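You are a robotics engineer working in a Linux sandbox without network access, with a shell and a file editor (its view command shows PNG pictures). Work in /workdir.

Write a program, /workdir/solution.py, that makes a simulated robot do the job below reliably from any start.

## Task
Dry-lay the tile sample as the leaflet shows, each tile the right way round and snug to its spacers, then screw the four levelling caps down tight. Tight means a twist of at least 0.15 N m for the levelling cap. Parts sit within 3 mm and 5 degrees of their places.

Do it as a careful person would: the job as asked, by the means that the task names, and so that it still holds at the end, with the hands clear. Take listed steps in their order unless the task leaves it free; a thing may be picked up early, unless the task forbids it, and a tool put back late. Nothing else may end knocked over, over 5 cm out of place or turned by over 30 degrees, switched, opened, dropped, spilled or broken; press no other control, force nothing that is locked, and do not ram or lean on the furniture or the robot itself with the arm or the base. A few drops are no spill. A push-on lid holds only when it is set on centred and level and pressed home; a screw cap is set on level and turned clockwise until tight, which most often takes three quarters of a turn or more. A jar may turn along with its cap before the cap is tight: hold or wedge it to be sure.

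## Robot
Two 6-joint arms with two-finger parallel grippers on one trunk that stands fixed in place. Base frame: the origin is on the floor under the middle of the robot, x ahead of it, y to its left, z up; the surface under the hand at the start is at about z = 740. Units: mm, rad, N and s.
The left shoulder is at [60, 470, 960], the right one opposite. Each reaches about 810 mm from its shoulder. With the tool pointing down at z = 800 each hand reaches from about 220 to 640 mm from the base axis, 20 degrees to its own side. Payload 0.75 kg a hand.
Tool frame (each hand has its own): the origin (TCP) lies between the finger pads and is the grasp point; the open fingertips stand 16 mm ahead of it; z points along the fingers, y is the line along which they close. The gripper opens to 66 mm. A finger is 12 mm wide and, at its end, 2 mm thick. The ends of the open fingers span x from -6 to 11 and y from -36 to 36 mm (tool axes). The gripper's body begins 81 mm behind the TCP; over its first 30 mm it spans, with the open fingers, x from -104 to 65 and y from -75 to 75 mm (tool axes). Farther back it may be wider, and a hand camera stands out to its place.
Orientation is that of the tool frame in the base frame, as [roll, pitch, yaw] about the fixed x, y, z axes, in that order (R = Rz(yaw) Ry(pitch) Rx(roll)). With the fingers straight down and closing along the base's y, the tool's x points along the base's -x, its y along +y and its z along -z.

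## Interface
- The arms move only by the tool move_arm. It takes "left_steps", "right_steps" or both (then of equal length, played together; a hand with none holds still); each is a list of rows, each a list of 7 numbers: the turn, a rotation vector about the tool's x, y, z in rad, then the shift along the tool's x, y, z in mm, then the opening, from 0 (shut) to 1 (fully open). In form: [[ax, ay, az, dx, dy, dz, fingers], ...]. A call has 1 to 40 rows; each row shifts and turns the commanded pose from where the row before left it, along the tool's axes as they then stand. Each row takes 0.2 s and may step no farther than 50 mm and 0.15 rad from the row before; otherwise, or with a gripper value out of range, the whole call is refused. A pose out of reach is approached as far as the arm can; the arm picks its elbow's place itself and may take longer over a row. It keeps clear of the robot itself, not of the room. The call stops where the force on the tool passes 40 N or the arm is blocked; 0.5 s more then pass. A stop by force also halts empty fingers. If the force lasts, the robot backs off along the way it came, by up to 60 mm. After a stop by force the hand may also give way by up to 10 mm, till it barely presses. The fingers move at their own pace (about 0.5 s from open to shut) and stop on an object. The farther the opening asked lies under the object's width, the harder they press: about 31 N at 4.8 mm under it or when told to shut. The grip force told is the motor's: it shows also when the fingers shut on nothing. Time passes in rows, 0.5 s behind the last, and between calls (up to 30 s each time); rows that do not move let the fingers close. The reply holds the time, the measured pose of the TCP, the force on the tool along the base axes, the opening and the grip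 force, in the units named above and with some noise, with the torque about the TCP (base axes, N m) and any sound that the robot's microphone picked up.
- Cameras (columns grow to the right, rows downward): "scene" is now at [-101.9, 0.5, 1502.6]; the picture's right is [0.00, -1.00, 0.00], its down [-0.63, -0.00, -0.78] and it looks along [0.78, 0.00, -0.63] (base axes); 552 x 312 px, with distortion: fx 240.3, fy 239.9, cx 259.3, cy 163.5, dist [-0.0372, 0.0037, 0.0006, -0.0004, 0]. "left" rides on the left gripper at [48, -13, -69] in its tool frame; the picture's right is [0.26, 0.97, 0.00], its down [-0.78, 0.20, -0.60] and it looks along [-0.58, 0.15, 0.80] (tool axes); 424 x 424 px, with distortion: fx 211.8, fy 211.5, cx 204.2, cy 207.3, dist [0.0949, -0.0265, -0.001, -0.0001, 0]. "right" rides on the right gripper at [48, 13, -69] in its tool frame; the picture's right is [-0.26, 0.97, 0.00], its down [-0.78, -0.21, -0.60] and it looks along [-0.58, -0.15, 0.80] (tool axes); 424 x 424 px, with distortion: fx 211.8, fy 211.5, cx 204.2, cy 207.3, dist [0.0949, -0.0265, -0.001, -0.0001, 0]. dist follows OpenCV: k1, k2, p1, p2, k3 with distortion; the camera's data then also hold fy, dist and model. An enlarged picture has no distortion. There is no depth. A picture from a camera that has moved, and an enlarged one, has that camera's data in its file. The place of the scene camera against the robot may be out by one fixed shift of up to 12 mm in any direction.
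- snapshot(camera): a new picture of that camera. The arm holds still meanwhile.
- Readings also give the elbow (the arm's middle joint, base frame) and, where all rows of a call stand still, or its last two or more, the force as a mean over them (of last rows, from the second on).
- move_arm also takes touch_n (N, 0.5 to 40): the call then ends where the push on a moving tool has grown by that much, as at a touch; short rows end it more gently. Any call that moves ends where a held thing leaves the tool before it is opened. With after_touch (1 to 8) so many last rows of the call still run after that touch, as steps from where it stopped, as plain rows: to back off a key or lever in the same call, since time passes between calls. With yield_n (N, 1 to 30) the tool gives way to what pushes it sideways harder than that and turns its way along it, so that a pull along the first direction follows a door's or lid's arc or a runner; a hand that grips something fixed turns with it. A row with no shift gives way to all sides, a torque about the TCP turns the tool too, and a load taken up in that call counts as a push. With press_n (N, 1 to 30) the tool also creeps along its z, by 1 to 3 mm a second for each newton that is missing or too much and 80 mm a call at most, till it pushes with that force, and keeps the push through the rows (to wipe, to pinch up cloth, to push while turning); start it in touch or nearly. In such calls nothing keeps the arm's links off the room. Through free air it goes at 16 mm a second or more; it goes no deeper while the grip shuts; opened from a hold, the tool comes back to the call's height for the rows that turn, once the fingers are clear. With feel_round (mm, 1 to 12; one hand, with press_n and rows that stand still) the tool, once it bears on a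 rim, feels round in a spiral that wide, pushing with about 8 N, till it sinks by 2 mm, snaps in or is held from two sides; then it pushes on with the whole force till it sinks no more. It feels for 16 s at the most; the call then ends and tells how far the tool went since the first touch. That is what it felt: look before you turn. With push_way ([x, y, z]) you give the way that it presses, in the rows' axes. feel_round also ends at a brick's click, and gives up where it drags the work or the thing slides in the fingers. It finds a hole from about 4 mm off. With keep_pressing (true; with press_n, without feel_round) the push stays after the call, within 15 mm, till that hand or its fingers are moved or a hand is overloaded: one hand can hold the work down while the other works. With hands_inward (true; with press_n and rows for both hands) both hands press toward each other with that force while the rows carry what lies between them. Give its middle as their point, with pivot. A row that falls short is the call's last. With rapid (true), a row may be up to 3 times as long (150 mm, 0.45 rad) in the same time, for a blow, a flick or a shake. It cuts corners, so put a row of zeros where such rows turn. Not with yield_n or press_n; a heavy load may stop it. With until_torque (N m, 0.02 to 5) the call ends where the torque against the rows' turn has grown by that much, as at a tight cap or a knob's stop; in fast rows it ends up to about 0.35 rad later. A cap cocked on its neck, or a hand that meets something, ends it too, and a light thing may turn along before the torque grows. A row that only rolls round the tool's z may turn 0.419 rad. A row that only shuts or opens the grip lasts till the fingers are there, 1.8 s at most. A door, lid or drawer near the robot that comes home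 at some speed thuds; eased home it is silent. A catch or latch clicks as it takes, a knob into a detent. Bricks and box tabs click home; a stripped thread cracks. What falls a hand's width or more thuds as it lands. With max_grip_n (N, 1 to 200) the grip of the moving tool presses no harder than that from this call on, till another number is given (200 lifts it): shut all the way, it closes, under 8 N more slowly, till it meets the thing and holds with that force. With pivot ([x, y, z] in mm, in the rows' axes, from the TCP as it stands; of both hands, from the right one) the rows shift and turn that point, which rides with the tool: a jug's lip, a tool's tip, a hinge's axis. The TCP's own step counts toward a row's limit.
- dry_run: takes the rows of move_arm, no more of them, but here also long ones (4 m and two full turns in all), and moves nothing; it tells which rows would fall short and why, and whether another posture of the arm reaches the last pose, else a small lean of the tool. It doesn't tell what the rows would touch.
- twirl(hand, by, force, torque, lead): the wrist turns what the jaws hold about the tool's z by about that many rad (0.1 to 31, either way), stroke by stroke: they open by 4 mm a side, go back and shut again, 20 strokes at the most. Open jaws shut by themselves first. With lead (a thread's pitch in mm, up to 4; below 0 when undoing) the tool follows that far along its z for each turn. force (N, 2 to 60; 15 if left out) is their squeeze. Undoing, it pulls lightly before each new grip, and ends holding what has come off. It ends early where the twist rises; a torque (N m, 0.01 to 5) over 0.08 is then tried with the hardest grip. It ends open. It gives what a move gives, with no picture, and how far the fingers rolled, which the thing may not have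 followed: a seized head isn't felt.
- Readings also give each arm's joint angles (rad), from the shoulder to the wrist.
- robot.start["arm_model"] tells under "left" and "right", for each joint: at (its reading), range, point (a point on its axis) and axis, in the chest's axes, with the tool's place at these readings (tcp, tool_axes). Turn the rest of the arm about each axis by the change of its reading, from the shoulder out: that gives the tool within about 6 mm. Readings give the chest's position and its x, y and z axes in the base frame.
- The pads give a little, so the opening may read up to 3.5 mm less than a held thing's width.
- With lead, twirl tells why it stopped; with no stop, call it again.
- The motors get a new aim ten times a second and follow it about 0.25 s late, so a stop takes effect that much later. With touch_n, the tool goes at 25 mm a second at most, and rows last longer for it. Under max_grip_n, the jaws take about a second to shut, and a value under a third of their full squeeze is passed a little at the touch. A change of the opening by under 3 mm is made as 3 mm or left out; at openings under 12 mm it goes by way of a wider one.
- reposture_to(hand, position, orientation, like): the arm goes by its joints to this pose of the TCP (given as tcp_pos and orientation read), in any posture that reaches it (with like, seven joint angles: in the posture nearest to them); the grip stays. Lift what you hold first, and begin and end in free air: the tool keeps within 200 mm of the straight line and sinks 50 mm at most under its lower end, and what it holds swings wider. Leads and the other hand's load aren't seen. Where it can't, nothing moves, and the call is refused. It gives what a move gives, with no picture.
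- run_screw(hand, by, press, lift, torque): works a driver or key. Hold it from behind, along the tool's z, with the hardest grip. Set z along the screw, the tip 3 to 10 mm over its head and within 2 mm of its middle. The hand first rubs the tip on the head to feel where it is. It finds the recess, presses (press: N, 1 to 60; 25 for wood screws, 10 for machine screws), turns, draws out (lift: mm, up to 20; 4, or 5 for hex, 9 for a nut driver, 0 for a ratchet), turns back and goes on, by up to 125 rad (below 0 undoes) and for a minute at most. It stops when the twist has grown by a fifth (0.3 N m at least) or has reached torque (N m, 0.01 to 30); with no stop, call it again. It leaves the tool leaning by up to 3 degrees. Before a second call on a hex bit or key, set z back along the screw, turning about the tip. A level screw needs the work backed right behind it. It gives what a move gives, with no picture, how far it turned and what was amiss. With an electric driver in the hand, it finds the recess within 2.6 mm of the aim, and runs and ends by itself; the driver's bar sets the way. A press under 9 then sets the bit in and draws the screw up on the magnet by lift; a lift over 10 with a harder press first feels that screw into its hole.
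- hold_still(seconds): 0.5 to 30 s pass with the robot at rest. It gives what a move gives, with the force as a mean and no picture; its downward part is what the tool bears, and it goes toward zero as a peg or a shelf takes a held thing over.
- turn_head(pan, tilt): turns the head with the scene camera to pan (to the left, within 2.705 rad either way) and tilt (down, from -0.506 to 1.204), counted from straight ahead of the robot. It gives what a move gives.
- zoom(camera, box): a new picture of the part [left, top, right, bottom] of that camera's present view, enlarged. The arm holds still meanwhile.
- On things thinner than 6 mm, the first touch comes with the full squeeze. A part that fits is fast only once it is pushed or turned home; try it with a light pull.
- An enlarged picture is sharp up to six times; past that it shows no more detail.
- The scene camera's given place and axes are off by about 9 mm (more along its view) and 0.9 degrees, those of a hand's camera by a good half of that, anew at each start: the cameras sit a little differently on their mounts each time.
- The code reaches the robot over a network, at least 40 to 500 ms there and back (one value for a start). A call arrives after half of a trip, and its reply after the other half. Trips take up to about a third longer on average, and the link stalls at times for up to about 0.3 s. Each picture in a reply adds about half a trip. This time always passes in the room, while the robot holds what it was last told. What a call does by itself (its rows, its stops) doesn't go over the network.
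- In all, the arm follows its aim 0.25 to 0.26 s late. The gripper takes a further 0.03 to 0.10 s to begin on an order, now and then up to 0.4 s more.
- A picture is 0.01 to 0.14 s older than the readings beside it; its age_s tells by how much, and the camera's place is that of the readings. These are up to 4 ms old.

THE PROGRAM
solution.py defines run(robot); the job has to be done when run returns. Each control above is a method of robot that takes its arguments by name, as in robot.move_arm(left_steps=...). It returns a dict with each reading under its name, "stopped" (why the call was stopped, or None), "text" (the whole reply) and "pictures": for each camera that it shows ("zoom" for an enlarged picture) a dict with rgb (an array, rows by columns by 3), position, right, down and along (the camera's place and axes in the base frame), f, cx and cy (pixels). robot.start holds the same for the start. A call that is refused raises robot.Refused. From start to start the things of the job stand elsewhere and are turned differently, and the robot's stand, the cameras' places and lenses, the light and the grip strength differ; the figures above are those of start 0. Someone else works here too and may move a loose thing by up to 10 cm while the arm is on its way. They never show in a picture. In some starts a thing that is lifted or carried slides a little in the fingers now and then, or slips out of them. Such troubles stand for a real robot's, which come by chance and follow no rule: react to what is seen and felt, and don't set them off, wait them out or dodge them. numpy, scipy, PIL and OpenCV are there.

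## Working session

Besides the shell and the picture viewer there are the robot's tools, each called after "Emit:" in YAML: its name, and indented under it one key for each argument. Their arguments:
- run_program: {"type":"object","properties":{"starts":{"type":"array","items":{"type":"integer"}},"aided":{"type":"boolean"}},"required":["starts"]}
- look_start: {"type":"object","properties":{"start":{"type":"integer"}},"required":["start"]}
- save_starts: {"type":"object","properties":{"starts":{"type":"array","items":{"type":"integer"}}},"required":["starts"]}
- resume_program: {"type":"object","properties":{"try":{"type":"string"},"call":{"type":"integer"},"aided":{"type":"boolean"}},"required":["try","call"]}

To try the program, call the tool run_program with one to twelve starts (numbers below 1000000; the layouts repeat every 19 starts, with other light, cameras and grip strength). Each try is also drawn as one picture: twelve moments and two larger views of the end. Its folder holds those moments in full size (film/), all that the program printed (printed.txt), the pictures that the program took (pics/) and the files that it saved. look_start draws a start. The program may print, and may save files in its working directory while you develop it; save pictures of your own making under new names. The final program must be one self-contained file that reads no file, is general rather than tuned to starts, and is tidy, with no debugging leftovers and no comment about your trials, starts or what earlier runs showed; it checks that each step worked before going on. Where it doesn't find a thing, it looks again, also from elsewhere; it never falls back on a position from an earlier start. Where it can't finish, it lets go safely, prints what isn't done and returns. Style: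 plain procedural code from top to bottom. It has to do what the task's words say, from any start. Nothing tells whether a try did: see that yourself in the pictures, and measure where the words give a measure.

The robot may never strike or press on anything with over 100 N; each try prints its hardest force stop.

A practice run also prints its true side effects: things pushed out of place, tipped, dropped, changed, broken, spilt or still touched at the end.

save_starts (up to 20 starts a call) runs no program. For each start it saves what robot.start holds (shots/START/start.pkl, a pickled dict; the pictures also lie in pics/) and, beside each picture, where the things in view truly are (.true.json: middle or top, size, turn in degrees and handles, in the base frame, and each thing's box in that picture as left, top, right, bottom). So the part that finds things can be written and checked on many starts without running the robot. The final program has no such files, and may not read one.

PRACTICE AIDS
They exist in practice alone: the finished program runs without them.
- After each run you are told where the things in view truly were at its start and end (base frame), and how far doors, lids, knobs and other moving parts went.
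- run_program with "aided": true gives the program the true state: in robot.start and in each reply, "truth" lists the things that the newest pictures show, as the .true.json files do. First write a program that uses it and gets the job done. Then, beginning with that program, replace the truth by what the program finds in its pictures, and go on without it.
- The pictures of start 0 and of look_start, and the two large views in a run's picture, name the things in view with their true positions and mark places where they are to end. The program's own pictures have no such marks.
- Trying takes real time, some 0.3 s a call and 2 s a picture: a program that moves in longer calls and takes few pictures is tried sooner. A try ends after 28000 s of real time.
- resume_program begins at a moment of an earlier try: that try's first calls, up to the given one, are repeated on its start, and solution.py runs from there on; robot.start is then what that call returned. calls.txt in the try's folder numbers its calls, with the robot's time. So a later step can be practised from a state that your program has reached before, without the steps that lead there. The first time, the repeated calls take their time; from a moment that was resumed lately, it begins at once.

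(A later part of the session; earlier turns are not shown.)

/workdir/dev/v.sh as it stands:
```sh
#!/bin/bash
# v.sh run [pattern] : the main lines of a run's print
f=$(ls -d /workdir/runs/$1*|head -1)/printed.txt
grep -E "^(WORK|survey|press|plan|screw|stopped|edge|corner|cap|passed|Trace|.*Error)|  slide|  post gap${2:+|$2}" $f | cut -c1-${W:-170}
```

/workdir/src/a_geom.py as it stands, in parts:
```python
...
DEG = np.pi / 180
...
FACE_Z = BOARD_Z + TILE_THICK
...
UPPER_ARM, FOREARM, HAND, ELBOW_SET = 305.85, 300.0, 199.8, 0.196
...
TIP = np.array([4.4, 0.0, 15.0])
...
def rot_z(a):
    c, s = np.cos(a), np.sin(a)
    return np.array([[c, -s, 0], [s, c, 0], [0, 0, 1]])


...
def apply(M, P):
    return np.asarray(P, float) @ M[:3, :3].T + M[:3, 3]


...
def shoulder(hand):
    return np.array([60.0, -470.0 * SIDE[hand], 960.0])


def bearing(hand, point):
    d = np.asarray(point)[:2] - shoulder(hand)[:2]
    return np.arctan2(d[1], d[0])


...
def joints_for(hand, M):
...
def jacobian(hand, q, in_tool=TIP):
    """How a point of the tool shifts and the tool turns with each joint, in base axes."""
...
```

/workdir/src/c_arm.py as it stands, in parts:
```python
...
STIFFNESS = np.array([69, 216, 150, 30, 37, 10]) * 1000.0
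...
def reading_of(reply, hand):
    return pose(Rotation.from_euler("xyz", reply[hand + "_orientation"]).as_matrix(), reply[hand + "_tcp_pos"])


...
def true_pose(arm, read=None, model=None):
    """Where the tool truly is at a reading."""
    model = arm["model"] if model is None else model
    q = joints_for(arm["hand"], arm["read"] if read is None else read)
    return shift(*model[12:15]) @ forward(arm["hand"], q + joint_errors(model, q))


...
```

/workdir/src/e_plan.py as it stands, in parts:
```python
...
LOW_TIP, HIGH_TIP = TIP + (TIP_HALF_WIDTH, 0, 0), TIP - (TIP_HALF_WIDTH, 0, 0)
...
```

```bash
cd /workdir && W=200 dev/v.sh 029_start7 "  stroke|  post " | head -150
```

```text
survey EEEEKKKKCCCC min share 1.00
survey EEEEKKKKCCCC min share 1.00
WORK ('edge', 0) 1
plan edge 0 cost 24.1 of 22.3 right arrives [ 538.54 -204.38]
press plan right ([(35, -12, 50, 0, 0)], 0) cost 5.9
  slide edge 0 [ 15.97 -32.85   4.49] slip [ 2.02 -0.13 -0.16] rim 5 room 12 t 170 [17.08 -7.87  2.8 ]
  slide edge 0 [17.33 -9.04  4.9 ] slip [ 2.23 -0.95  0.95] rim 4 room 8 t 182 [29.  -3.5  2.5]
  slide edge 0 [27.92 -2.78  3.93] slip [ 1.66 -1.32  1.41] rim 4 room 5 t 188 [16.99 -3.5   2.5 ]
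  slide edge 0 [17.83 -4.86  3.35] slip [ 1.93 -1.26  1.15] rim 4 room 2 t 193 [ 8.65 -0.26  2.5 ]
  slide edge 0 [10.51 -1.41  4.05] slip [ 2.62 -1.6   1.66] rim 3 room -1 t 210 [9.26 2.38 2.75]
survey EEEEKKKKCCCC min share 1.00 e0(9.7 -1.5 4.3)
WORK ('edge', 0) 2
press plan right ([(35, 6, 50, 0, 0)], 0) cost 3.5
  slide edge 0 [ 9.72 -1.58  4.29] slip [-0.15  0.11  0.15] rim 9 room 7 t 237 [8.22 3.25 2.5 ]
  slide edge 0 [9.08 2.66 4.23] slip [-0.34 -0.2   1.44] rim 9 room 4 t 242 [-2.5   0.   -1.27]
  slide edge 0 [2.21 1.1  3.85] slip [4.51 1.27 3.11] rim 8 room 6 t 246 [ 8.    0.   -1.16]
  slide edge 0 [7.45 1.8  2.72] slip [4.94 2.24 4.96] rim 6 room 3 t 250 [-2.5   0.   -0.82]
  slide edge 0 [2.46 1.03 1.93] slip [8.79 2.73 7.08] rim 5 room 1 t 259 [-1.45  0.22 -0.05]
survey EEEEKKKKCCCC min share 1.00 e0(2.2 0.8 1.9)
WORK ('edge', 0) 3
press plan right ([(35, 0, 43, 0, 0)], 0) cost 4.2
  slide edge 0 [2.21 0.78 1.88] slip [0.46 1.69 0.27] rim 10 room 8 t 284 [-2.5   0.   -0.57]
  slide edge 0 [-0.35 -0.64 -0.17] slip [ 4.67  3.27 -0.99] rim 8 room 7 t 286 snug
survey EEEEKKKKCCCC min share 1.00 e0(-0.0 -0.5 -0.1)
WORK ('edge', 1) 1
plan edge 1 cost 8.1 of 5.2 left arrives [393.86 145.06]
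press plan left ([(23, -6, 50, 0, 0)], 0) cost 4.0
  slide edge 1 [16.42 -7.58  1.96] slip [-0.78 -1.71 -0.18] rim 7 room 10 t 345 [ 7.97 -0.99  2.5 ]
  slide edge 1 [ 9.45 -1.8   1.97] slip [-0.09 -2.39 -0.26] rim 7 room 7 t 354 [7.95 2.01 2.5 ]
  slide edge 1 [9.27 1.19 2.25] slip [-0.01 -3.2  -0.33] rim 6 room 2 t 356 [-2.5   0.   -0.68]
  slide edge 1 [-0.18  0.    0.6 ] slip [ 1.81 -3.19  0.59] rim 5 room 2 t 364 snug
survey EEEEKKKKCCCC min share 1.00 e0(-0.0 -0.5 -0.1) e1(-0.0 -0.1 0.4)
WORK ('edge', 3) 1
plan edge 3 cost 6.4 of 5.0 right arrives [ 404.77 -375.66]
press plan right ([(30, 6, 50, 0, 0)], 0) cost 4.5
  slide edge 3 [11.45  3.35 -2.75] slip [-0.47 -0.74  0.21] rim 9 room 12 t 413 [ 9.86 -2.43 -2.5 ]
  slide edge 3 [11.98 -2.04 -2.97] slip [-0.69 -0.81  0.05] rim 9 room 19 t 414 [17.46 -2.04 -2.5 ]
  slide edge 3 [18.45 -1.91 -2.76] slip [-1.05 -0.45 -0.19] rim 9 room 12 t 418 [ 8.36  0.57 -2.5 ]
  slide edge 3 [ 9.56  1.27 -2.29] slip [-0.78 -0.72  0.02] rim 9 room 11 t 422 [ 8.06 -2.18 -2.5 ]
  slide edge 3 [ 8.72 -1.33 -2.29] slip [-0.67 -0.   -0.55] rim 10 room 5 t 423 [-2.5   0.    0.69]
  slide edge 3 [-0.07 -0.35 -0.11] slip [ 0.97  0.18 -1.57] rim 9 room 4 t 428 snug
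survey EEEEKKKKCCCC min share 0.99 e0(-0.0 -0.5 -0.1) e1(-0.0 -0.0 0.4) e3(-0.2 -0.1 -0.1)
WORK ('edge', 2) 1
plan edge 2 cost 11.2 of 5.0 left arrives [593.25 358.53]
press plan left ([(35, 6, 50, 0, 0)], 0) cost 5.0
  slide edge 2 [14.32 10.06 -2.36] slip [ 0.37  0.06 -0.71] rim 10 room 20 t 482 [16.19  3.5  -2.5 ]
  slide edge 2 [16.97  2.34 -2.16] slip [ 0.06  0.67 -1.2 ] rim 9 room 12 t 483 [ 8.07  0.89 -2.5 ]
  slide edge 2 [ 9.71  1.44 -2.06] slip [ 0.72  0.54 -1.73] rim 9 room 10 t 492 [ 8.21 -2.06 -2.5 ]
  slide edge 2 [ 8.52 -1.61 -2.03] slip [ 1.02  3.42 -2.59] rim 6 room 2 t 493 [-2.5   0.    0.61]
  slide edge 2 [ 0.34 -0.28 -1.07] slip [ 3.06  2.86 -4.93] rim 6 room 1 t 499 snug
survey EEEEKKKKCCCC min share 1.00 e0(-0.0 -0.5 -0.1) e1(-0.0 -0.0 0.4) e2(0.2 -0.5 -1.0) e3(-0.2 -0.1 -0.1)
WORK ('corner', 0) 1
plan corner 0 cost 26.8 of 22.3 left arrives [425.87 309.95]
press plan left ([(35, -6, 43, 0, 0)], 0) cost 6.1
  slide corner 0 [ 5.45 33.05  0.08] slip [ 0.02  0.72 -0.23] rim 12 room 26 t 549 [ 5.76 19.05  0.04]
  slide corner 0 [ 5.93 18.61 -0.11] slip [-0.07  0.63 -0.29] rim 12 room 16 t 557 [6.05 6.05 0.  ]
  slide corner 0 [ 7.01  6.89 -0.  ] slip [-0.19  0.93 -0.46] rim 12 room 5 t 566 [-2.38 -2.35  0.  ]
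  slide corner 0 [-0.19 -0.37 -0.87] slip [ 1.48  2.95 -0.78] rim 10 room 3 t 572 snug
survey EEEEKKKKCCCC min share 1.00 e0(-0.0 -0.5 -0.1) e1(-0.0 -0.0 0.4) e2(0.2 -0.5 -1.1) e3(-0.2 -0.1 -0.1) c0(0.5 -0.7 -0.8)
WORK ('corner', 3) 1
plan corner 3 cost 16.0 of 14.8 right arrives [ 509.26 -369.24]
press plan right ([(30, 6, 50, 0, -6)], 0) cost 5.3
  slide corner 3 [15.46  9.71  0.59] slip [-0.72  1.51 -0.18] rim 4 room 14 t 622 [3.67 2.16 0.21]
  slide corner 3 [0.81 1.42 1.61] slip [0.07 1.44 0.64] rim 5 room 19 t 630 [7.81 8.42 0.  ]
  slide corner 3 [14.87 13.16 -0.51] slip [-0.88  0.73  0.96] rim 4 room 15 t 639 [ 4.4   3.86 -0.2 ]
  slide corner 3 [3.54 4.42 0.27] slip [-0.89  0.85  1.49] rim 3 room 7 t 642 [-2.16 -2.55  0.  ]
  slide corner 3 [-0.18  0.17  0.46] slip [2.78 4.77 1.73] rim 7 room 4 t 645 snug
survey EEEEKKKKCCCC min share 1.00 e0(-0.0 -0.5 -0.1) e1(-0.0 -0.0 0.4) e2(0.2 -0.5 -1.0) e3(-0.2 -0.1 -0.1) c0(0.5 -0.6 -0.8) c3(-0.3 0.4 0.4)
WORK ('corner', 1) 1
plan corner 1 cost 10.3 of 9.6 left arrives [565.72 169.2 ]
press plan left ([(23, 0, 50, 0, 0)], 0) cost 1.3
  slide corner 1 [ 5.2  13.91 -0.07] slip [ 0.75  0.39 -0.39] rim 9 room 36 t 696 [ 0.05  0.9  -0.02]
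  slide corner 1 [-0.75  2.11  0.55] slip [ 0.68  0.83 -0.01] rim 9 room 34 t 702 [-1.41 -3.1   0.  ]
  slide corner 1 [-0.9   1.1   0.72] slip [1.76 4.65 0.41] rim 5 room 32 t 706 [-1.62 -3.1   0.  ]
  slide corner 1 [-0.82  0.19  0.71] slip [2.77 7.05 0.18] rim 2 room 30 t 709 snug
survey EEEEKKKKCCCC min share 0.99 e0(-0.0 -0.5 -0.1) e1(-0.0 -0.0 0.4) e2(0.2 -0.5 -1.1) e3(-0.2 -0.1 -0.1) c0(0.5 -0.7 -0.8) c1(-0.6 -0.1 0.9) c3(-0.3 0.4 0.4)
WORK ('corner', 2) 1
plan corner 2 cost 10.1 of 9.5 right arrives [ 400.96 -189.91]
press plan right ([(23, 0, 50, 0, 0)], 0) cost 2.4
  slide corner 2 [14.07  3.03  0.31] slip [-0.51 -0.2  -0.34] rim 10 room 39 t 759 [ 0.46 -0.27  0.06]
  slide corner 2 [ 1.36  0.44 -0.46] slip [-0.04  0.02 -0.61] rim 10 room 35 t 764 [-2.98 -1.38  0.  ]
  slide corner 2 [-0.42 -0.3  -0.22] slip [ 2.66  0.81 -0.37] rim 8 room 33 t 766 snug
survey EEEEKKKKCCCC min share 0.99 e0(-0.0 -0.5 -0.1) e1(-0.0 -0.0 0.4) e2(0.2 -0.5 -1.1) e3(-0.2 -0.1 -0.1) c0(0.5 -0.7 -0.9) c1(-0.6 -0.1 0.9) c2(-0.6 -0.1 0.1) c3(-0.3 0.4 0.4)
WORK ('cap', 0) 1
plan cap 0 cost 20.5 of 16.6 left arrives [629.23 283.51]
  post gap 22.3 [ 1.72 -0.65]
  post gap 21.2 [ 1.2  -0.57]
  post gap 23.5 [ 1.21 -1.85]
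  post gap 17.5 [1.92 0.43]
  post gap 9.3 [0.99 0.64]
screw 0 left gap 9.0 stroke 90 lean 30
  stroke 90 turned 90 twist 0.15 width 28.9 [0.28 0.23 1.03]
  stroke 90 turned 180 twist 0.16 width 28.9 [-0.04 -0.09  1.28]
  stroke 90 turned 270 twist 0.19 width 28.9 [0.35 0.53 1.2 ]
  stroke 90 turned 360 twist 0.12 width 28.9 [0.17 0.43 1.35]
  stroke 90 turned 450 twist 0.19 width 28.6 [ 0.21 -0.02  1.52]
  stroke 90 turned 540 twist 0.17 width 28.6 [0.48 0.09 1.66]
  stroke 90 turned 630 twist 0.17 width 28.2 [ 0.17 -0.11  1.3 ]
  stroke 90 turned 720 twist 0.17 width 28.2 [ 0.22 -0.44  1.58]
  stroke 90 turned 810 twist 0.17 width 28.2 [ 0.4  -0.37  1.89]
  stroke 90 turned 900 twist 0.16 width 28.2 [0.2  1.17 0.56]
  stroke 89 turned 989 twist 0.17 width 28.2 [ 0.44 -0.22  1.34]
  stroke 44 turned 1033 twist 0.44 width 28.2 [-0.43  1.29 -0.62]
  stroke 12 turned 1045 twist 0.39 width 28.2 [ 0.61  0.89 -0.44]
  post 0 share 0.87 height 0.47
survey EEEKKKKCCC min share 1.00 e1(0.0 -0.1 0.5) e2(0.1 -0.5 -1.1) e3(-0.2 -0.1 -0.1) c1(-0.6 -0.1 0.9) c2(-0.6 -0.1 0.1) c3(-0.3 0.4 0.4)
WORK ('edge', 0) 4
edge 0: no loose edge was found
  post 0 share 0.87 height 0.46
survey EEEKKKKCCC min share 1.00 e1(0.0 -0.1 0.5) e2(0.1 -0.5 -1.0) e3(-0.2 -0.1 -0.1) c1(-0.6 -0.1 0.9) c2(-0.6 -0.1 0.1) c3(-0.3 0.5 0.4)
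WORK ('edge', 0) 5
edge 0: no loose edge was found
  post 0 share 0.87 height 0.46
survey EEEKKKKCCC min share 1.00 e1(0.0 -0.1 0.5) e2(0.1 -0.5 -1.0) e3(-0.2 -0.1 -0.1) c1(-0.6 -0.1 0.9) c2(-0.6 -0.1 0.1) c3(-0.3 0.4 0.4)
passed [('cap', 0), ('corner', 1), ('corner', 2), ('corner', 3), ('edge', 1), ('edge', 2), ('edge', 3)] {('edge', 0): 5, ('edge', 1): 1, ('edge', 3): 1, ('edge', 2): 1, ('corner', 0): 1, ('corner', 3)
```

```bash
cd /workdir && cat > dev/raw.py <<'EOF'
import sys,glob,pickle
exec("".join(open(f).read() for f in sorted(glob.glob('src/[a-h]_*.py'))))
np.set_printoptions(precision=2, suppress=True, linewidth=240)
run,t0,t1=sys.argv[1],float(sys.argv[2]),float(sys.argv[3])
d=glob.glob(f'runs/{run}*')[0]
L=pickle.load(open(d+'/log.pkl','rb')); job=pickle.load(open(sorted(glob.glob(d+'/cycle*.pkl'))[0],'rb'))
f=lambda v,w=5,p=2:" ".join("%*.*f"%(w,p,x) for x in v)
first=True
for (h0,a0,r0),(hand,aim,r) in zip(L,L[1:]):
    if not(t0<=r['clock']<=t1) or h0!=hand: continue
    arm=job['arms'][hand]
    M0,M=true_pose(arm,reading_of(r0,hand)),true_pose(arm,reading_of(r,hand))
    p0,p=apply(M0,LOW_TIP),apply(M,LOW_TIP)
    B=rot_z(bearing(hand,p)).T; v=B@(p-p0)
    q=joints_for(hand,reading_of(r,hand)); c=joints_for(hand,aim); q0=joints_for(hand,reading_of(r0,hand))
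    F=np.array(r[hand+'_force']); T=np.array(r[hand+'_ft_torque'])*1000
    tau=-jacobian(hand,q,np.zeros(3)).T@np.r_[F,T]
    if first: print("q",q/DEG); print(B@jacobian(hand,q,LOW_TIP)[:3]); first=False
    print("%.0f"%r['clock'],"v",f(v[:2],5,1),"z %.1f"%p[2],"| dq",f((q-q0)/DEG),"| lead",f((c-q)/DEG),"| tau/K",f(tau/STIFFNESS/DEG))
EOF
python3 dev/raw.py 029_start0 352 384
```

```text
q [ 38.23  65.18  42.05   7.99  34.1  -18.04]
[[  13.23 -189.29 -261.12    9.42 -171.7    -1.53]
 [-711.37   -7.48  -10.32 -126.71  -30.82   -9.25]
 [   0.   -711.33 -414.05   14.21 -125.66   -0.61]]
352 v   2.0   0.4 z 776.5 | dq -0.00  0.31 -0.31  0.02 -0.54 -0.07 | lead  0.13 -0.81 -0.68 -0.04 -0.61  0.13 | tau/K  0.27 -0.21 -1.09  0.26 -3.52  0.12
354 v  -0.2  -0.6 z 768.6 | dq  0.01  0.83 -0.13  0.43 -0.65 -0.41 | lead -0.46 -0.49 -0.85  0.55 -0.29 -0.62 | tau/K -0.81  0.15 -0.50 -0.26 -2.18 -0.21
355 v  -1.5   0.3 z 768.6 | dq -0.10 -0.26  0.40  0.36  0.22 -0.41 | lead -0.22  2.52  1.46 -0.49  2.46  0.08 | tau/K -0.22  3.84  2.94 -0.97  3.30 -0.59
357 v   0.2  -0.4 z 768.4 | dq  0.11 -0.01  0.09 -0.46 -0.23  0.47 | lead -3.08  1.69  1.42 -1.26  0.81  0.20 | tau/K -2.78  3.70  3.61 -1.87  5.26 -0.21
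358 v   0.4   0.8 z 768.6 | dq  0.05 -0.10  0.26 -0.63 -0.46  1.14 | lead -2.65  1.97  0.76 -1.20  1.34  0.37 | tau/K -2.47  3.70  3.33 -1.77  4.31 -0.27
360 v   0.2   0.4 z 768.5 | dq  0.12  0.03 -0.07 -1.02 -0.06  1.62 | lead -2.85  1.97  0.56 -0.94  1.14  0.21 | tau/K -2.76  3.56  3.24 -1.58  4.29  0.04
361 v   0.7   0.4 z 768.6 | dq  0.06  0.11 -0.20 -0.62 -0.08  0.99 | lead -3.04  1.82  0.55 -1.11  0.82  0.33 | tau/K -3.41  2.96  2.07 -1.61  1.42  0.25
362 v   0.4   1.4 z 768.7 | dq -0.02  0.03 -0.03 -0.59 -0.17  0.94 | lead -3.70  1.84  0.42 -1.16  0.92  0.29 | tau/K -4.34  2.84  2.10 -1.96  1.81 -0.08
363 v   0.5   1.3 z 768.4 | dq  0.05  0.35 -0.78 -1.14  0.57  1.48 | lead -3.76  1.61  0.79 -0.89  0.28  0.16 | tau/K -4.07  2.78  1.57 -1.75  0.16 -0.07
365 v   1.6   9.1 z 768.6 | dq -0.62  0.25 -0.36 -0.58 -0.35  0.66 | lead -3.36  1.51  0.71 -0.79  0.59 -0.16 | tau/K -3.88  2.80  1.76 -1.90  0.85 -0.52
367 v  -4.2  -1.3 z 768.5 | dq  0.08 -1.03  1.84  0.05 -0.20  0.97 | lead  2.80  1.10  0.66  0.89  1.53  0.42 | tau/K  2.69  2.92  3.36  1.63  6.30  2.20
368 v   1.3 -14.0 z 768.4 | dq  1.15 -0.23  0.82  0.04 -1.29 -0.05 | lead  2.41  0.46  0.36  0.26  0.55  0.83 | tau/K  2.74  2.07  2.29  1.13  4.13  0.71
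370 v  -3.2   1.2 z 768.5 | dq  0.10 -0.90  1.71 -1.32 -0.65  1.07 | lead -2.05  0.70  0.72 -0.80  1.08  0.16 | tau/K -1.98  2.27  2.83 -1.03  5.32 -0.62
371 v  -0.9   1.6 z 768.5 | dq  0.01 -0.55  1.32 -0.85 -1.24  0.90 | lead -2.45  0.30  0.68 -0.37  0.66 -0.05 | tau/K -2.10  2.17  2.61 -1.16  4.74 -0.74
372 v  -0.2   0.4 z 768.4 | dq  0.00 -0.04  0.08 -0.33 -0.02  0.69 | lead -2.31  0.05  1.28 -0.10  0.48 -0.26 | tau/K -2.33  2.09  2.42 -0.93  4.53  0.05
374 v  -0.5   0.8 z 768.4 | dq -0.05 -0.15  0.30 -0.08 -0.16  0.12 | lead -2.17  0.26  1.10 -0.03  0.93 -0.29 | tau/K -1.48  2.38  2.84 -0.73  5.16 -0.22
376 v   5.6   3.2 z 768.5 | dq -0.05  1.10 -1.77 -1.51 -0.38  2.81 | lead -1.11  0.81 -0.14 -0.47  0.16  0.62 | tau/K -0.82  1.71  0.56 -0.07 -0.99  0.34
377 v   4.3   2.6 z 768.4 | dq  0.22  1.61 -3.41 -3.25  2.02  4.37 | lead -1.19  1.20  0.00  0.08  0.96  0.04 | tau/K -1.01  2.22  1.10 -0.03 -0.11  0.40
379 v  -4.5  -1.2 z 768.4 | dq  0.27 -0.20 -0.48 -1.21  2.53  1.89 | lead  1.75  0.94  1.69  0.49  1.37  1.05 | tau/K  1.84  2.69  2.18  1.44  2.81  1.40
380 v  -1.7  -1.6 z 768.5 | dq  0.50 -1.10  2.58 -2.86 -2.10  4.37 | lead  2.17  0.62  1.05  0.69  1.13  0.65 | tau/K  2.11  2.59  3.07  1.73  5.53  1.39
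381 v  -0.1  -0.7 z 768.5 | dq  0.35 -0.11  0.32 -2.20 -0.24  3.24 | lead  2.43  0.17  1.55 -0.09  0.62  1.33 | tau/K  2.53  2.27  2.78  1.89  5.01  1.30
382 v  -2.5  -3.5 z 768.5 | dq  0.53 -0.63  1.20 -1.83 -0.23  1.79 | lead  2.40  0.61  0.97  0.49  0.99  0.85 | tau/K  2.60  2.55  3.07  1.82  5.36  0.71
```

```bash
cd /workdir && cat > dev/reg.py <<'EOF'
import sys,glob,pickle
exec("".join(open(f).read() for f in sorted(glob.glob('src/[a-h]_*.py'))))
np.set_printoptions(precision=2, suppress=True, linewidth=240)
run,hand0,t0,t1=sys.argv[1],sys.argv[2],float(sys.argv[3]),float(sys.argv[4])
d=glob.glob(f'runs/{run}*')[0]
L=pickle.load(open(d+'/log.pkl','rb'))
X=[];Y=[];S=[];Q=[]
for (h0,a0,r0),(hand,aim,r) in zip(L,L[1:]):
    if not(t0<=r['clock']<=t1) or h0!=hand or hand!=hand0 or r['stopped']: continue
    M=reading_of(r,hand)
    if M[2,3]>800: continue
    q=joints_for(hand,M); c=joints_for(hand,aim); q0=joints_for(hand,reading_of(r0,hand))
    F=np.array(r[hand+'_force']); T=np.array(r[hand+'_ft_torque'])*1000
    tau=-jacobian(hand,q,np.zeros(3)).T@np.r_[F,T]
    X.append(c-q);Y.append(tau/1000);S.append(np.clip((q-q0)/DEG/0.1,-1,1));Q.append(q)
X,Y,S,Q=map(np.array,(X,Y,S,Q)); print(len(X),Q.mean(0)/DEG,Q.std(0)/DEG)
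for A in (np.c_[X,np.ones(len(X))],np.c_[X,S,np.ones(len(X))]):
    C=np.linalg.lstsq(A,Y,rcond=None)[0]; print(C.T); print("res",(Y-A@C).std(0),"of",Y.std(0))
EOF
python3 dev/reg.py 029_start0 left 180 470; python3 dev/reg.py 029_start7 right 395 430; python3 dev/reg.py 029_start7 left 800 1100
```

```text
149 [ 35.04  61.77  50.49  16.58  31.65 -29.99] [ 4.76  4.82  9.8  15.49  2.03 22.4 ]
[[ 72.93  -3.44   4.05  10.23   9.4    7.5   -0.06]
 [  0.58 148.37  99.54 -30.72  38.69   4.49   4.9 ]
 [ -5.78  -5.41 115.46 -26.49 138.33  21.54   2.03]
 [  2.29  -0.43  -2.13  44.97   0.66  35.47  -0.08]
 [ -0.75 -48.    59.28 -11.6  107.72  13.37   0.17]
 [ -0.46   1.2    0.35   7.69  -1.41  10.68   0.  ]]
res [0.47 0.88 1.19 0.12 0.72 0.06] of [3.23 4.09 2.82 0.57 1.47 0.1 ]
[[ 73.39   3.04  -1.35  11.95  -0.06   4.1    0.02  -0.01   0.2   -0.11   0.04   0.01   0.02]
 [  1.41 176.52  77.85 -23.02  -2.78  -1.13   0.02  -0.68   0.07   0.1    0.09   0.3    5.27]
 [ -4.41  42.93  89.11 -14.29  68.27  11.71   0.09  -0.77   0.46   0.03  -0.09   0.11   2.61]
 [  2.14  -0.42  -1.96  44.84   0.8   35.73   0.02   0.    -0.    -0.01   0.    -0.02  -0.08]
 [ -0.17 -20.64  45.95  -4.53  68.09   8.22   0.07  -0.38   0.31   0.02  -0.07   0.02   0.49]
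 [ -0.3    0.38   0.56   7.47  -0.26   9.78  -0.01   0.02   0.    -0.01  -0.01   0.02  -0.01]]
res [0.45 0.79 0.98 0.12 0.61 0.05] of [3.23 4.09 2.82 0.57 1.47 0.1 ]
24 [38.93 42.3  83.94  8.53 29.53 -4.29] [ 0.8   5.13 11.92  5.28 16.09 22.38]
[[  63.02    1.73    1.32   31.97    1.71   38.43    0.1 ]
 [  47.47  140.54   77.69  -55.29   18.72 -133.11    3.95]
 [  -5.07  -24.6   182.3    58.53   74.61    5.97    2.48]
 [   4.96    3.82   -3.11   15.89   -0.89   25.75   -0.04]
 [  -1.21  -41.31   84.91   27.3    58.03   12.52    0.61]
 [  -2.32    1.74    0.5    13.33    0.6    14.4     0.  ]]
res [0.3  0.57 0.98 0.07 0.62 0.05] of [2.16 3.48 3.08 0.4  1.48 0.09]
[[  70.19   -5.09    4.47   38.53    6.99   41.08   -0.42   -0.08   -0.1    -0.3    -0.11   -0.15    0.14]
 [  35.79  179.84   34.79  -95.25   -3.6  -163.89    1.11   -0.37    0.4     0.01    0.2    -0.19    3.84]
 [  14.88   -8.39  116.05   -2.14   92.72 -108.44    0.72    0.05    0.88   -0.89   -0.12   -0.67    2.07]
 [   4.32    2.21    0.43   19.53   -3.88   29.4    -0.05   -0.01   -0.05   -0.05    0.02   -0.04   -0.  ]
 [   9.04  -45.52   65.4    14.56   67.51  -30.41    0.14    0.09    0.34   -0.82   -0.05   -0.74    0.48]
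 [  -2.98    1.75    1.8    14.05    0.12   16.48    0.      0.     -0.02    0.05    0.      0.04    0.01]]
res [0.24 0.42 0.39 0.06 0.24 0.04] of [2.16 3.48 3.08 0.4  1.48 0.09]
62 [47.76 61.31 44.46 -9.86 53.45 25.49] [ 4.94  4.26  8.73 19.87  9.68 44.74]
[[ 233.03  -21.7    -9.4   -83.87    5.61  -37.      0.15]
 [-153.18   77.03   50.77  117.57   -5.07   37.96    1.7 ]
 [-200.08  -65.61   41.13  221.2    85.2    85.61   -1.56]
 [  31.39   -3.08    3.68   27.48    5.43   12.76   -0.04]
 [-177.75  -77.74   22.72  181.16   79.94   74.     -2.31]
 [  14.26   -0.18    0.12   11.1     2.66   10.51   -0.05]]
res [0.79 1.1  1.6  0.13 1.26 0.06] of [1.42 1.52 3.41 0.2  2.95 0.09]
[[-92.49 -40.4  -21.51 -18.83  -0.78 -18.05   2.05   0.53   0.31  -0.64   0.25  -1.05  -0.77]
 [107.69  97.27  54.38  98.49 -22.    47.16  -1.53   0.75   0.63   0.74  -0.66   0.87   2.61]
 [152.55 -13.82  66.96 139.3   64.52  55.07  -1.35   0.5    1.21   0.19  -0.53   0.04   0.65]
 [ 57.02  -4.27   2.36  26.87   0.93  15.31  -0.23   0.34   0.31  -0.    -0.05   0.06   0.03]
 [116.73 -42.08  38.7  120.25  55.33  55.09  -1.24   1.04   1.57   0.09  -0.43   0.    -0.59]
 [  6.72  -0.38  -0.58  14.9    0.83  13.18  -0.01   0.09   0.06   0.    -0.03   0.04  -0.04]]
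res [0.53 0.99 1.42 0.12 1.08 0.06] of [1.42 1.52 3.41 0.2  2.95 0.09]
```

```bash
cd /workdir && cat > dev/reg2.py <<'EOF'
import sys,glob,pickle
exec("".join(open(f).read() for f in sorted(glob.glob('src/[a-h]_*.py'))))
np.set_printoptions(precision=2, suppress=True, linewidth=240)
def load(run,hand0):
    d=glob.glob(f'runs/{run}*')[0]
    L=pickle.load(open(d+'/log.pkl','rb')); R=[]
    for (h0,a0,r0),(hand,aim,r) in zip(L,L[1:]):
        if h0!=hand or hand!=hand0 or r['stopped'] or r[hand+'_finger_force']>3: continue
        M=reading_of(r,hand)
        q=joints_for(hand,M); c=joints_for(hand,aim); q0=joints_for(hand,reading_of(r0,hand))
        if abs(c-q).max()>8*DEG: continue
        R.append(dict(q=q,lead=c-q,dq=q-q0,F=np.array(r[hand+'_force']),T=np.array(r[hand+'_ft_torque']),z=apply(M,TIP)[2],t=r['clock'],M=M))
    return R
if __name__=="__main__":
  for run,hand in (("029_start7","left"),("029_start7","right"),("025","left"),("025","right")):
    R=load(run,hand); job=pickle.load(open(glob.glob(f'runs/{run}*/cycle3.pkl')[0],'rb'))
    R=[r for r in R if apply(true_pose(job['arms'][hand],r['M']),LOW_TIP)[2]>774 and abs(r['lead'][0])<0.6*DEG]
    print(run,hand,len(R), "sag",job['arms'][hand]['sag']/DEG)
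    for name in ("tcp6","tcp3","wrist3","full","fulld.05","fulld.1","fullw"):
        A=[];b=[]
        for r in R:
            q=r['q']; J=jacobian(hand,q,np.zeros(3)); J[:3]/=1000
            if name=="tcp6": P=np.linalg.pinv(J[:3].T)
            if name=="tcp3": P=np.c_[inv(J[:3,:3].T),np.zeros((3,3))]
            if name=="wrist3": P=np.c_[inv(jacobian(hand,q,np.array([0,0,-HAND]))[:3,:3].T/1000),np.zeros((3,3))]
            if name=="full": P=inv(J.T)[:3]
            if name.startswith("fulld"): P=(inv(J@J.T+float(name[5:])**2*np.eye(6))@J)[:3]
            if name=="fullw": P=(inv(J@J.T+np.diag([0,0,0,1,1,1.0]))@J)[:3]
            up,fo,to=np.sin(q[1]+ELBOW_SET),np.sin(q[1]+q[2]),np.sin(q[1]+q[2]+q[4])
            A.append(np.c_[-P*r['lead'],-P,-P[:,1]*up,-P[:,1]*fo,-P[:,2]*fo]); b.append(r['F'])
        A=np.vstack(A);b=np.concatenate(b)
        w=np.ones(len(b))
        for _ in range(5):
            x=np.linalg.lstsq(A*w[:,None],b*w,rcond=None)[0]; e=b-A@x; w=1/np.sqrt(1+(e/1.0)**2)
        print("  %-9s"%name,"med|e| %.2f"%np.median(abs(e)),"of %.2f"%np.median(abs(b)),"K",x[:6],"g",x[6:])
EOF
python3 dev/reg2.py
```

```text
029_start7 left 73 sag [ 0.07 -0.24  0.29 -0.03 -0.17  0.03]
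  tcp6      med|e| 1.46 of 2.50 K [ 94.06 150.   275.71 111.99 319.72   0.  ] g [ 0.78  4.22  0.13 -1.02 -2.95  0.    2.2  -4.84  5.5 ]
  tcp3      med|e| 2.13 of 2.50 K [30.21  2.22 33.24  0.   -0.   -0.  ] g [-0.01  6.9   3.63  0.    0.    0.    0.64 -7.17 -2.61]
  wrist3    med|e| 1.65 of 2.50 K [32.44  4.03 19.38  0.    0.   -0.  ] g [-0.01  2.85  2.03  0.    0.    0.    1.47 -3.69 -1.42]
  full      med|e| 1.75 of 2.50 K [ 80.72  21.11  27.2    4.55 -83.17 -48.2 ] g [ 3.21  7.49  6.54 -2.21 -0.26 -3.13  1.39 -9.2  -6.85]
  fulld.05  med|e| 2.19 of 2.50 K [  74.45   25.34   44.83  -31.75 -120.69  -25.66] g [  5.57   9.73   9.71  -4.18  -0.2   -5.55   1.29 -11.71 -10.22]
  fulld.1   med|e| 2.49 of 2.50 K [  39.94   55.94   66.13 -148.91  -59.46   -3.74] g [  2.59   8.76   4.73  -1.4   -0.56  -2.69   1.17 -10.52  -4.76]
  fullw     med|e| 1.60 of 2.50 K [  39.24  147.68  193.    -59.5   343.82 -124.24] g [ 2.03 -0.21  1.56 -1.09 -1.43 -3.84  2.02  0.96  0.94]
029_start7 right 46 sag [-0.02 -0.67 -0.63 -0.08  0.15 -0.08]
  tcp6      med|e| 1.41 of 2.40 K [ 18.45 129.93 136.64  30.74 345.91  -0.  ] g [ 0.03  3.59  2.12 -0.33 -5.05  0.    2.62 -5.69  2.72]
  tcp3      med|e| 2.72 of 2.40 K [ 21.52 114.04  14.17  -0.     0.    -0.  ] g [-0.14  1.53  8.6   0.    0.    0.    1.84 -0.54 -9.11]
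  wrist3    med|e| 1.72 of 2.40 K [ 19.38 129.14  29.59   0.    -0.     0.  ] g [-0.19 -0.83  7.12  0.    0.    0.    2.4   1.41 -7.71]
  full      med|e| 1.36 of 2.40 K [  69.97  121.46   38.98  -40.25 -129.61   -1.98] g [ 0.   -3.25  2.34  0.35 -0.76  0.03  2.66  3.31 -2.91]
  fulld.05  med|e| 1.67 of 2.40 K [  59.3   129.94   37.62  -31.14 -160.42    3.72] g [ 0.   -4.4   2.7   0.34 -0.67 -0.05  3.14  4.62 -3.33]
  fulld.1   med|e| 1.63 of 2.40 K [ 201.23  157.12   53.38  -85.9  -188.74  -31.36] g [-1.4  -7.76 -1.91  2.57 -3.32  1.83  3.54  5.62 -1.11]
  fullw     med|e| 1.20 of 2.40 K [186.29 121.19  78.31  19.32 238.95 -35.75] g [ -2.7    4.47   2.85   1.82  -8.01   4.8    2.64 -10.59  -2.79]
025 left 34 sag [-0.08 -0.74 -0.79  0.12 -0.09 -0.23]
  tcp6      med|e| 0.83 of 2.10 K [ 82.43 125.44 183.43 135.6  252.14  -0.  ] g [-0.06  0.73  1.29  0.18 -1.96  0.    2.18 -0.52  2.83]
  tcp3      med|e| 1.02 of 2.10 K [ 44.65 117.52  68.5   -0.    -0.    -0.  ] g [ -0.13 -24.6   -4.12   0.     0.     0.     3.1   27.96   5.97]
  wrist3    med|e| 0.79 of 2.10 K [42.13 96.58 45.7   0.   -0.    0.  ] g [ -0.1  -13.17   4.9    0.     0.     0.     3.37  14.32  -4.57]
  full      med|e| 0.79 of 2.10 K [  44.82  106.04   58.74    0.87 -125.27   -2.2 ] g [  2.74 -24.38  -0.35  -1.81  -1.82  -2.72   3.66  24.5   -0.84]
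  fulld.05  med|e| 0.81 of 2.10 K [  50.92  121.53   67.23    1.43 -124.06   -3.83] g [  2.44 -26.86   0.04  -1.57  -1.3   -2.44   3.91  27.93  -0.62]
  fulld.1   med|e| 0.75 of 2.10 K [ 61.64 150.77  90.24 -25.24 -86.28  -7.2 ] g [  0.27 -26.38   2.15   0.11  -1.53  -0.29   4.29  27.58  -2.82]
  fullw     med|e| 0.63 of 2.10 K [ 73.05 122.42  97.5   42.05 219.77  -0.82] g [-0.81  4.05  7.76  0.43 -3.79  1.29  2.38 -6.34 -6.85]
025 right 46 sag [-0.04 -0.97 -0.47  0.22 -0.19 -0.15]
  tcp6      med|e| 0.97 of 2.40 K [ 71.05 142.22 189.99  18.92 249.23   0.  ] g [-0.08 -2.05 -2.42  0.1  -1.47  0.    2.07  2.8   6.3 ]
  tcp3      med|e| 1.40 of 2.40 K [45.51 66.8  18.63 -0.   -0.    0.  ] g [-0.05 -1.61 -1.78  0.    0.    0.    1.91  2.6   3.22]
  wrist3    med|e| 1.08 of 2.40 K [56.07 40.98  7.12 -0.    0.    0.  ] g [ 0.03 -0.24  3.74  0.    0.    0.    2.78 -0.36 -3.5 ]
  full      med|e| 0.88 of 2.40 K [  60.07   62.13   37.57  -36.14 -131.89   -7.42] g [-0.91  0.26  6.1   1.11 -2.09  1.06  2.61 -2.79 -8.1 ]
  fulld.05  med|e| 0.95 of 2.40 K [  65.16   70.92   49.05  -50.22 -142.03   -8.82] g [-1.56  1.63  7.17  1.55 -1.69  1.7   2.61 -3.77 -8.78]
  fulld.1   med|e| 0.93 of 2.40 K [  60.04  100.04   56.5  -102.29  -95.48    0.95] g [-3.22  4.16  4.68  2.65 -1.07  3.25  2.61 -5.6  -5.39]
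  fullw     med|e| 0.88 of 2.40 K [ 65.06 130.28 101.82  34.38 107.75  18.02] g [-1.21 -0.52  0.52 -0.09 -3.35  3.26  2.66 -1.28  0.65]
```

```bash
cd /workdir && cat > dev/fit2.py <<'EOF'
import sys,glob,pickle
exec("".join(open(f).read() for f in sorted(glob.glob('src/[a-h]_*.py'))))
np.set_printoptions(precision=2, suppress=True, linewidth=220)
rows=[]; keys=[]
for run in sys.argv[1:]:
  for d in glob.glob(f'runs/{run}*'):
    L=pickle.load(open(d+'/log.pkl','rb')); job=pickle.load(open(sorted(glob.glob(d+'/cycle*.pkl'),key=lambda f:int(f.split('cycle')[1][:-4]))[-1],'rb'))
    for (h0,a0,r0),(hand,aim,r) in zip(L,L[1:]):
        if h0!=hand or r['stopped'] or r[hand+'_finger_force']>3: continue
        arm=job['arms'][hand]
        M0,M=true_pose(arm,reading_of(r0,hand)),true_pose(arm,reading_of(r,hand))
        p0,p=apply(M0,LOW_TIP),apply(M,LOW_TIP)
        if abs(p[2]-FACE_Z)>2.5 or abs(p0[2]-FACE_Z)>2.5 or r[hand+'_force'][2]<3 or r0[hand+'_force'][2]<3: continue
        B=rot_z(bearing(hand,p)).T; v=B@(p-p0)
        if norm(v[:2])<1.2 or abs(v[0])<0.8 or norm(v[:2])>7: continue
        q=joints_for(hand,reading_of(r,hand)); c=joints_for(hand,aim); q0=joints_for(hand,reading_of(r0,hand))
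        if abs(q-q0)[1:3].min()<0.1*DEG: continue
        rel=apply(inv(job['board']),p)[:2]
        if np.hypot(*rel)<68 or abs(np.abs(rel)-61).max()<5: continue
        if (d,hand) not in keys: keys.append((d,hand))
        rows.append(dict(key=keys.index((d,hand)),q=q,lead=c-q,J=B@jacobian(hand,q,LOW_TIP)[:3],u=v[:2]/norm(v[:2]),F=B@np.array(r[hand+'_force']),lean=np.arccos(-M[2,2])/DEG,out=norm(M[:2,3]-shoulder(hand)[:2]),s=np.clip((q-q0)/DEG/0.1,-1,1),sag=arm['sag']))
print(len(rows),keys)
G={k:np.array([r[k] for r in rows]) for k in rows[0]}
print("inward",(G['u'][:,0]<0).sum())
names="K2 K3 K4 K5 mu f2 f2N f3 f3N f5 g2 g2o g3 g5 f2o".split()
x0=np.array([180,150,42,45,.5,.9,-0.03,.42,0,.1,-.7,-2.4,-.6,-.1,1.2]); sd=np.array([100,100,40,60,.3,1,.1,1,.05,.3,1,3,1,1,2])
def model(x,N,Ft,g=G):
    K2,K3,K4,K5,mu,f2,f2N,f3,f3N,f5,g2,g2o,g3,g5,f2o=x[:15]
    off=x[15:].reshape(-1,3)[g['key']]
    w=np.c_[mu*N*g['u'][:,0],Ft,-N]; tau=np.einsum('nij,ni->nj',g['J'],w)/1000
    o=(g['out']-650)/1000
    l2=tau[:,1]/K2/DEG+g['s'][:,1]*(f2+f2N*N+f2o*o)+g2+g2o*(g['out']-370)/1000+off[:,0]
    l3=tau[:,2]/K3/DEG+g['s'][:,2]*(f3+f3N*N)+g3+off[:,1]
    l5=tau[:,4]/K5/DEG+g['s'][:,4]*f5+g5+off[:,2]
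    return np.c_[l2,l3,l5,tau[:,3]/K4/DEG,mu*N*g['u'][:,1]]
Ft=(G['lead'][:,0]-G['s'][:,0]*0.25*DEG)*69000/G['J'][:,1,0]
Y=np.c_[G['lead'][:,[1,2,4,3]]/DEG,Ft]; W=1/np.array([.2,.25,.25,.35,1.2])
def res(x,full=False):
    a=(model(x,np.zeros(len(Y)),Ft)-Y)*W; b=(model(x,np.ones(len(Y)),Ft)-Y)*W-a
    N=-(a*b).sum(1)/(b*b).sum(1); e=a+b*N[:,None]
    if full: return N,e/W
    return np.r_[e.ravel(),(x[:15]-x0)/sd,x[15:]/0.15]
r=least_squares(res,np.r_[x0,np.zeros(3*len(keys))],loss='soft_l1')
C=inv(r.jac.T@r.jac); print(*["%s %.3f±%.3f"%t for t in zip(names,r.x,np.sqrt(np.diag(C)))],sep="\n"); print(r.x[15:].reshape(-1,3))
N,e=res(r.x,True); print("rms",1.48*np.median(abs(e),0))
for sign in (1,-1):
  for lo,hi in ((20,27),(27,33),(33,37),(37,40.5),(40.5,45)):
    m=(G['u'][:,0]*sign>0)&(G['lean']>lo)&(G['lean']<=hi)
    if m.sum()>2: print(sign,lo,m.sum(),"out %.0f N %.1f±%.1f Fz %.1f"%(G['out'][m].mean(),N[m].mean(),N[m].std(),G['F'][m,2].mean()),e[m].mean(0))
EOF
python3 dev/fit2.py 023 024 025 027 028 029
```

```text
Traceback (most recent call last):
  File "/workdir/dev/fit2.py", line 7, in <module>
    L=pickle.load(open(d+'/log.pkl','rb')); job=pickle.load(open(sorted(glob.glob(d+'/cycle*.pkl'),key=lambda f:int(f.split('cycle')[1][:-4]))[-1],'rb'))
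                  ~~~~^^^^^^^^^^^^^^^^^^^
FileNotFoundError: [Errno 2] No such file or directory: 'runs/023_start0/log.pkl'
```

```bash
cd /workdir && ls runs/*/log.pkl; python3 dev/fit2.py 024 025 027 028 029
```

```text
runs/004_start0/log.pkl
runs/005_start0/log.pkl
runs/006_start0/log.pkl
runs/006_start3/log.pkl
runs/009_start0/log.pkl
runs/010_start0/log.pkl
runs/011_start0/log.pkl
runs/013_start0/log.pkl
runs/015_start0/log.pkl
runs/016_start0/log.pkl
runs/017_start0/log.pkl
runs/018_start0/log.pkl
runs/020_start0/log.pkl
runs/022_start0/log.pkl
runs/024_start0/log.pkl
runs/025_start0/log.pkl
runs/026_start0/log.pkl
runs/027_start0/log.pkl
runs/028_start0/log.pkl
runs/029_start0/log.pkl
runs/029_start7/log.pkl
203 [('runs/024_start0', 'left'), ('runs/025_start0', 'left'), ('runs/025_start0', 'right'), ('runs/027_start0', 'left'), ('runs/028_start0', 'left'), ('runs/028_start0', 'right'), ('runs/029_start0', 'left'), ('runs/029_start7', 'right'), ('runs/029_start7', 'left')]
inward 31
K2 237.357±34.024
K3 442.397±119.043
K4 72.689±6.492
K5 95.846±6.480
mu 0.318±0.021
f2 2.705±0.449
f2N -0.114±0.020
f3 -2.015±0.299
f3N 0.112±0.012
f5 -0.004±0.032
g2 -1.520±0.410
g2o -1.617±1.397
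g3 -0.129±0.291
g5 -0.490±0.105
f2o -0.109±1.110
[[ 0.26  0.07  0.17]
 [-0.16 -0.19  0.06]
 [-0.1  -0.1  -0.04]
 [ 0.05 -0.02  0.04]
 [-0.15  0.16 -0.11]
 [ 0.23  0.23 -0.07]
 [-0.05 -0.08  0.08]
 [ 0.07  0.08 -0.08]
 [-0.04 -0.08 -0.02]]
rms [0.11 0.15 0.22 0.28 0.99]
1 20 27 out 583 N 25.3±2.3 Fz 17.9 [-0.03  0.01 -0.14 -0.    0.17]
1 27 22 out 611 N 20.3±5.2 Fz 17.6 [-0.01  0.    0.    0.03 -0.25]
1 33 23 out 675 N 21.7±2.9 Fz 18.4 [-0.03  0.04  0.03  0.19  0.23]
1 37 26 out 669 N 20.2±3.3 Fz 16.8 [ 0.05  0.04  0.05 -0.    0.09]
1 40.5 74 out 676 N 18.9±4.7 Fz 18.3 [ 0.02 -0.01  0.04 -0.11  0.19]
-1 20 3 out 623 N 17.5±2.4 Fz 7.8 [-0.04  0.06 -0.03 -0.08  0.55]
-1 27 5 out 603 N 19.1±0.7 Fz 10.3 [-0.01 -0.02  0.1  -0.27  0.07]
-1 33 6 out 683 N 19.4±0.7 Fz 12.0 [ 0.09 -0.25  0.05  0.04 -0.04]
-1 37 3 out 670 N 21.3±2.2 Fz 13.6 [-0.03  0.29 -0.36  0.22  2.15]
-1 40.5 14 out 692 N 21.1±2.8 Fz 15.7 [-0.07  0.09 -0.06 -0.19  1.41]
```

```bash
cd /workdir && cat dev/callat.sh; grep saved runs/029_start0/printed.txt; grep -n "17[0-9]\.\|18[0-9]\." runs/029_start0/calls.txt | cut -c1-120 | head -20
```

```text
#!/bin/bash
# callat.sh run name : the call number at which a pickle was saved
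d=$(ls -d /workdir/runs/$1*|head -1); t=$(grep "saved $2 at" $d/printed.txt | tail -1 | awk '{print $NF}')
grep -A6 " $t s " $d/calls.txt | head -8
saved cycle0 at clock 124.4
saved down_edge0_1 at clock 172.2
saved cycle1 at clock 202.8
saved cycle2 at clock 290.3
saved cycle3 at clock 336.7
saved cycle4 at clock 396.0
saved cycle5 at clock 475.9
69:69 170.4 s move_arm
70:70 172.2 s move_arm
71:71 181.5 s move_arm
72:72 181.9 s snapshot
73:73 183.6 s move_arm
74:74 185.0 s move_arm
75:75 186.7 s move_arm
76:76 188.2 s move_arm
77:77 188.5 s snapshot
78:78 189.9 s move_arm
```

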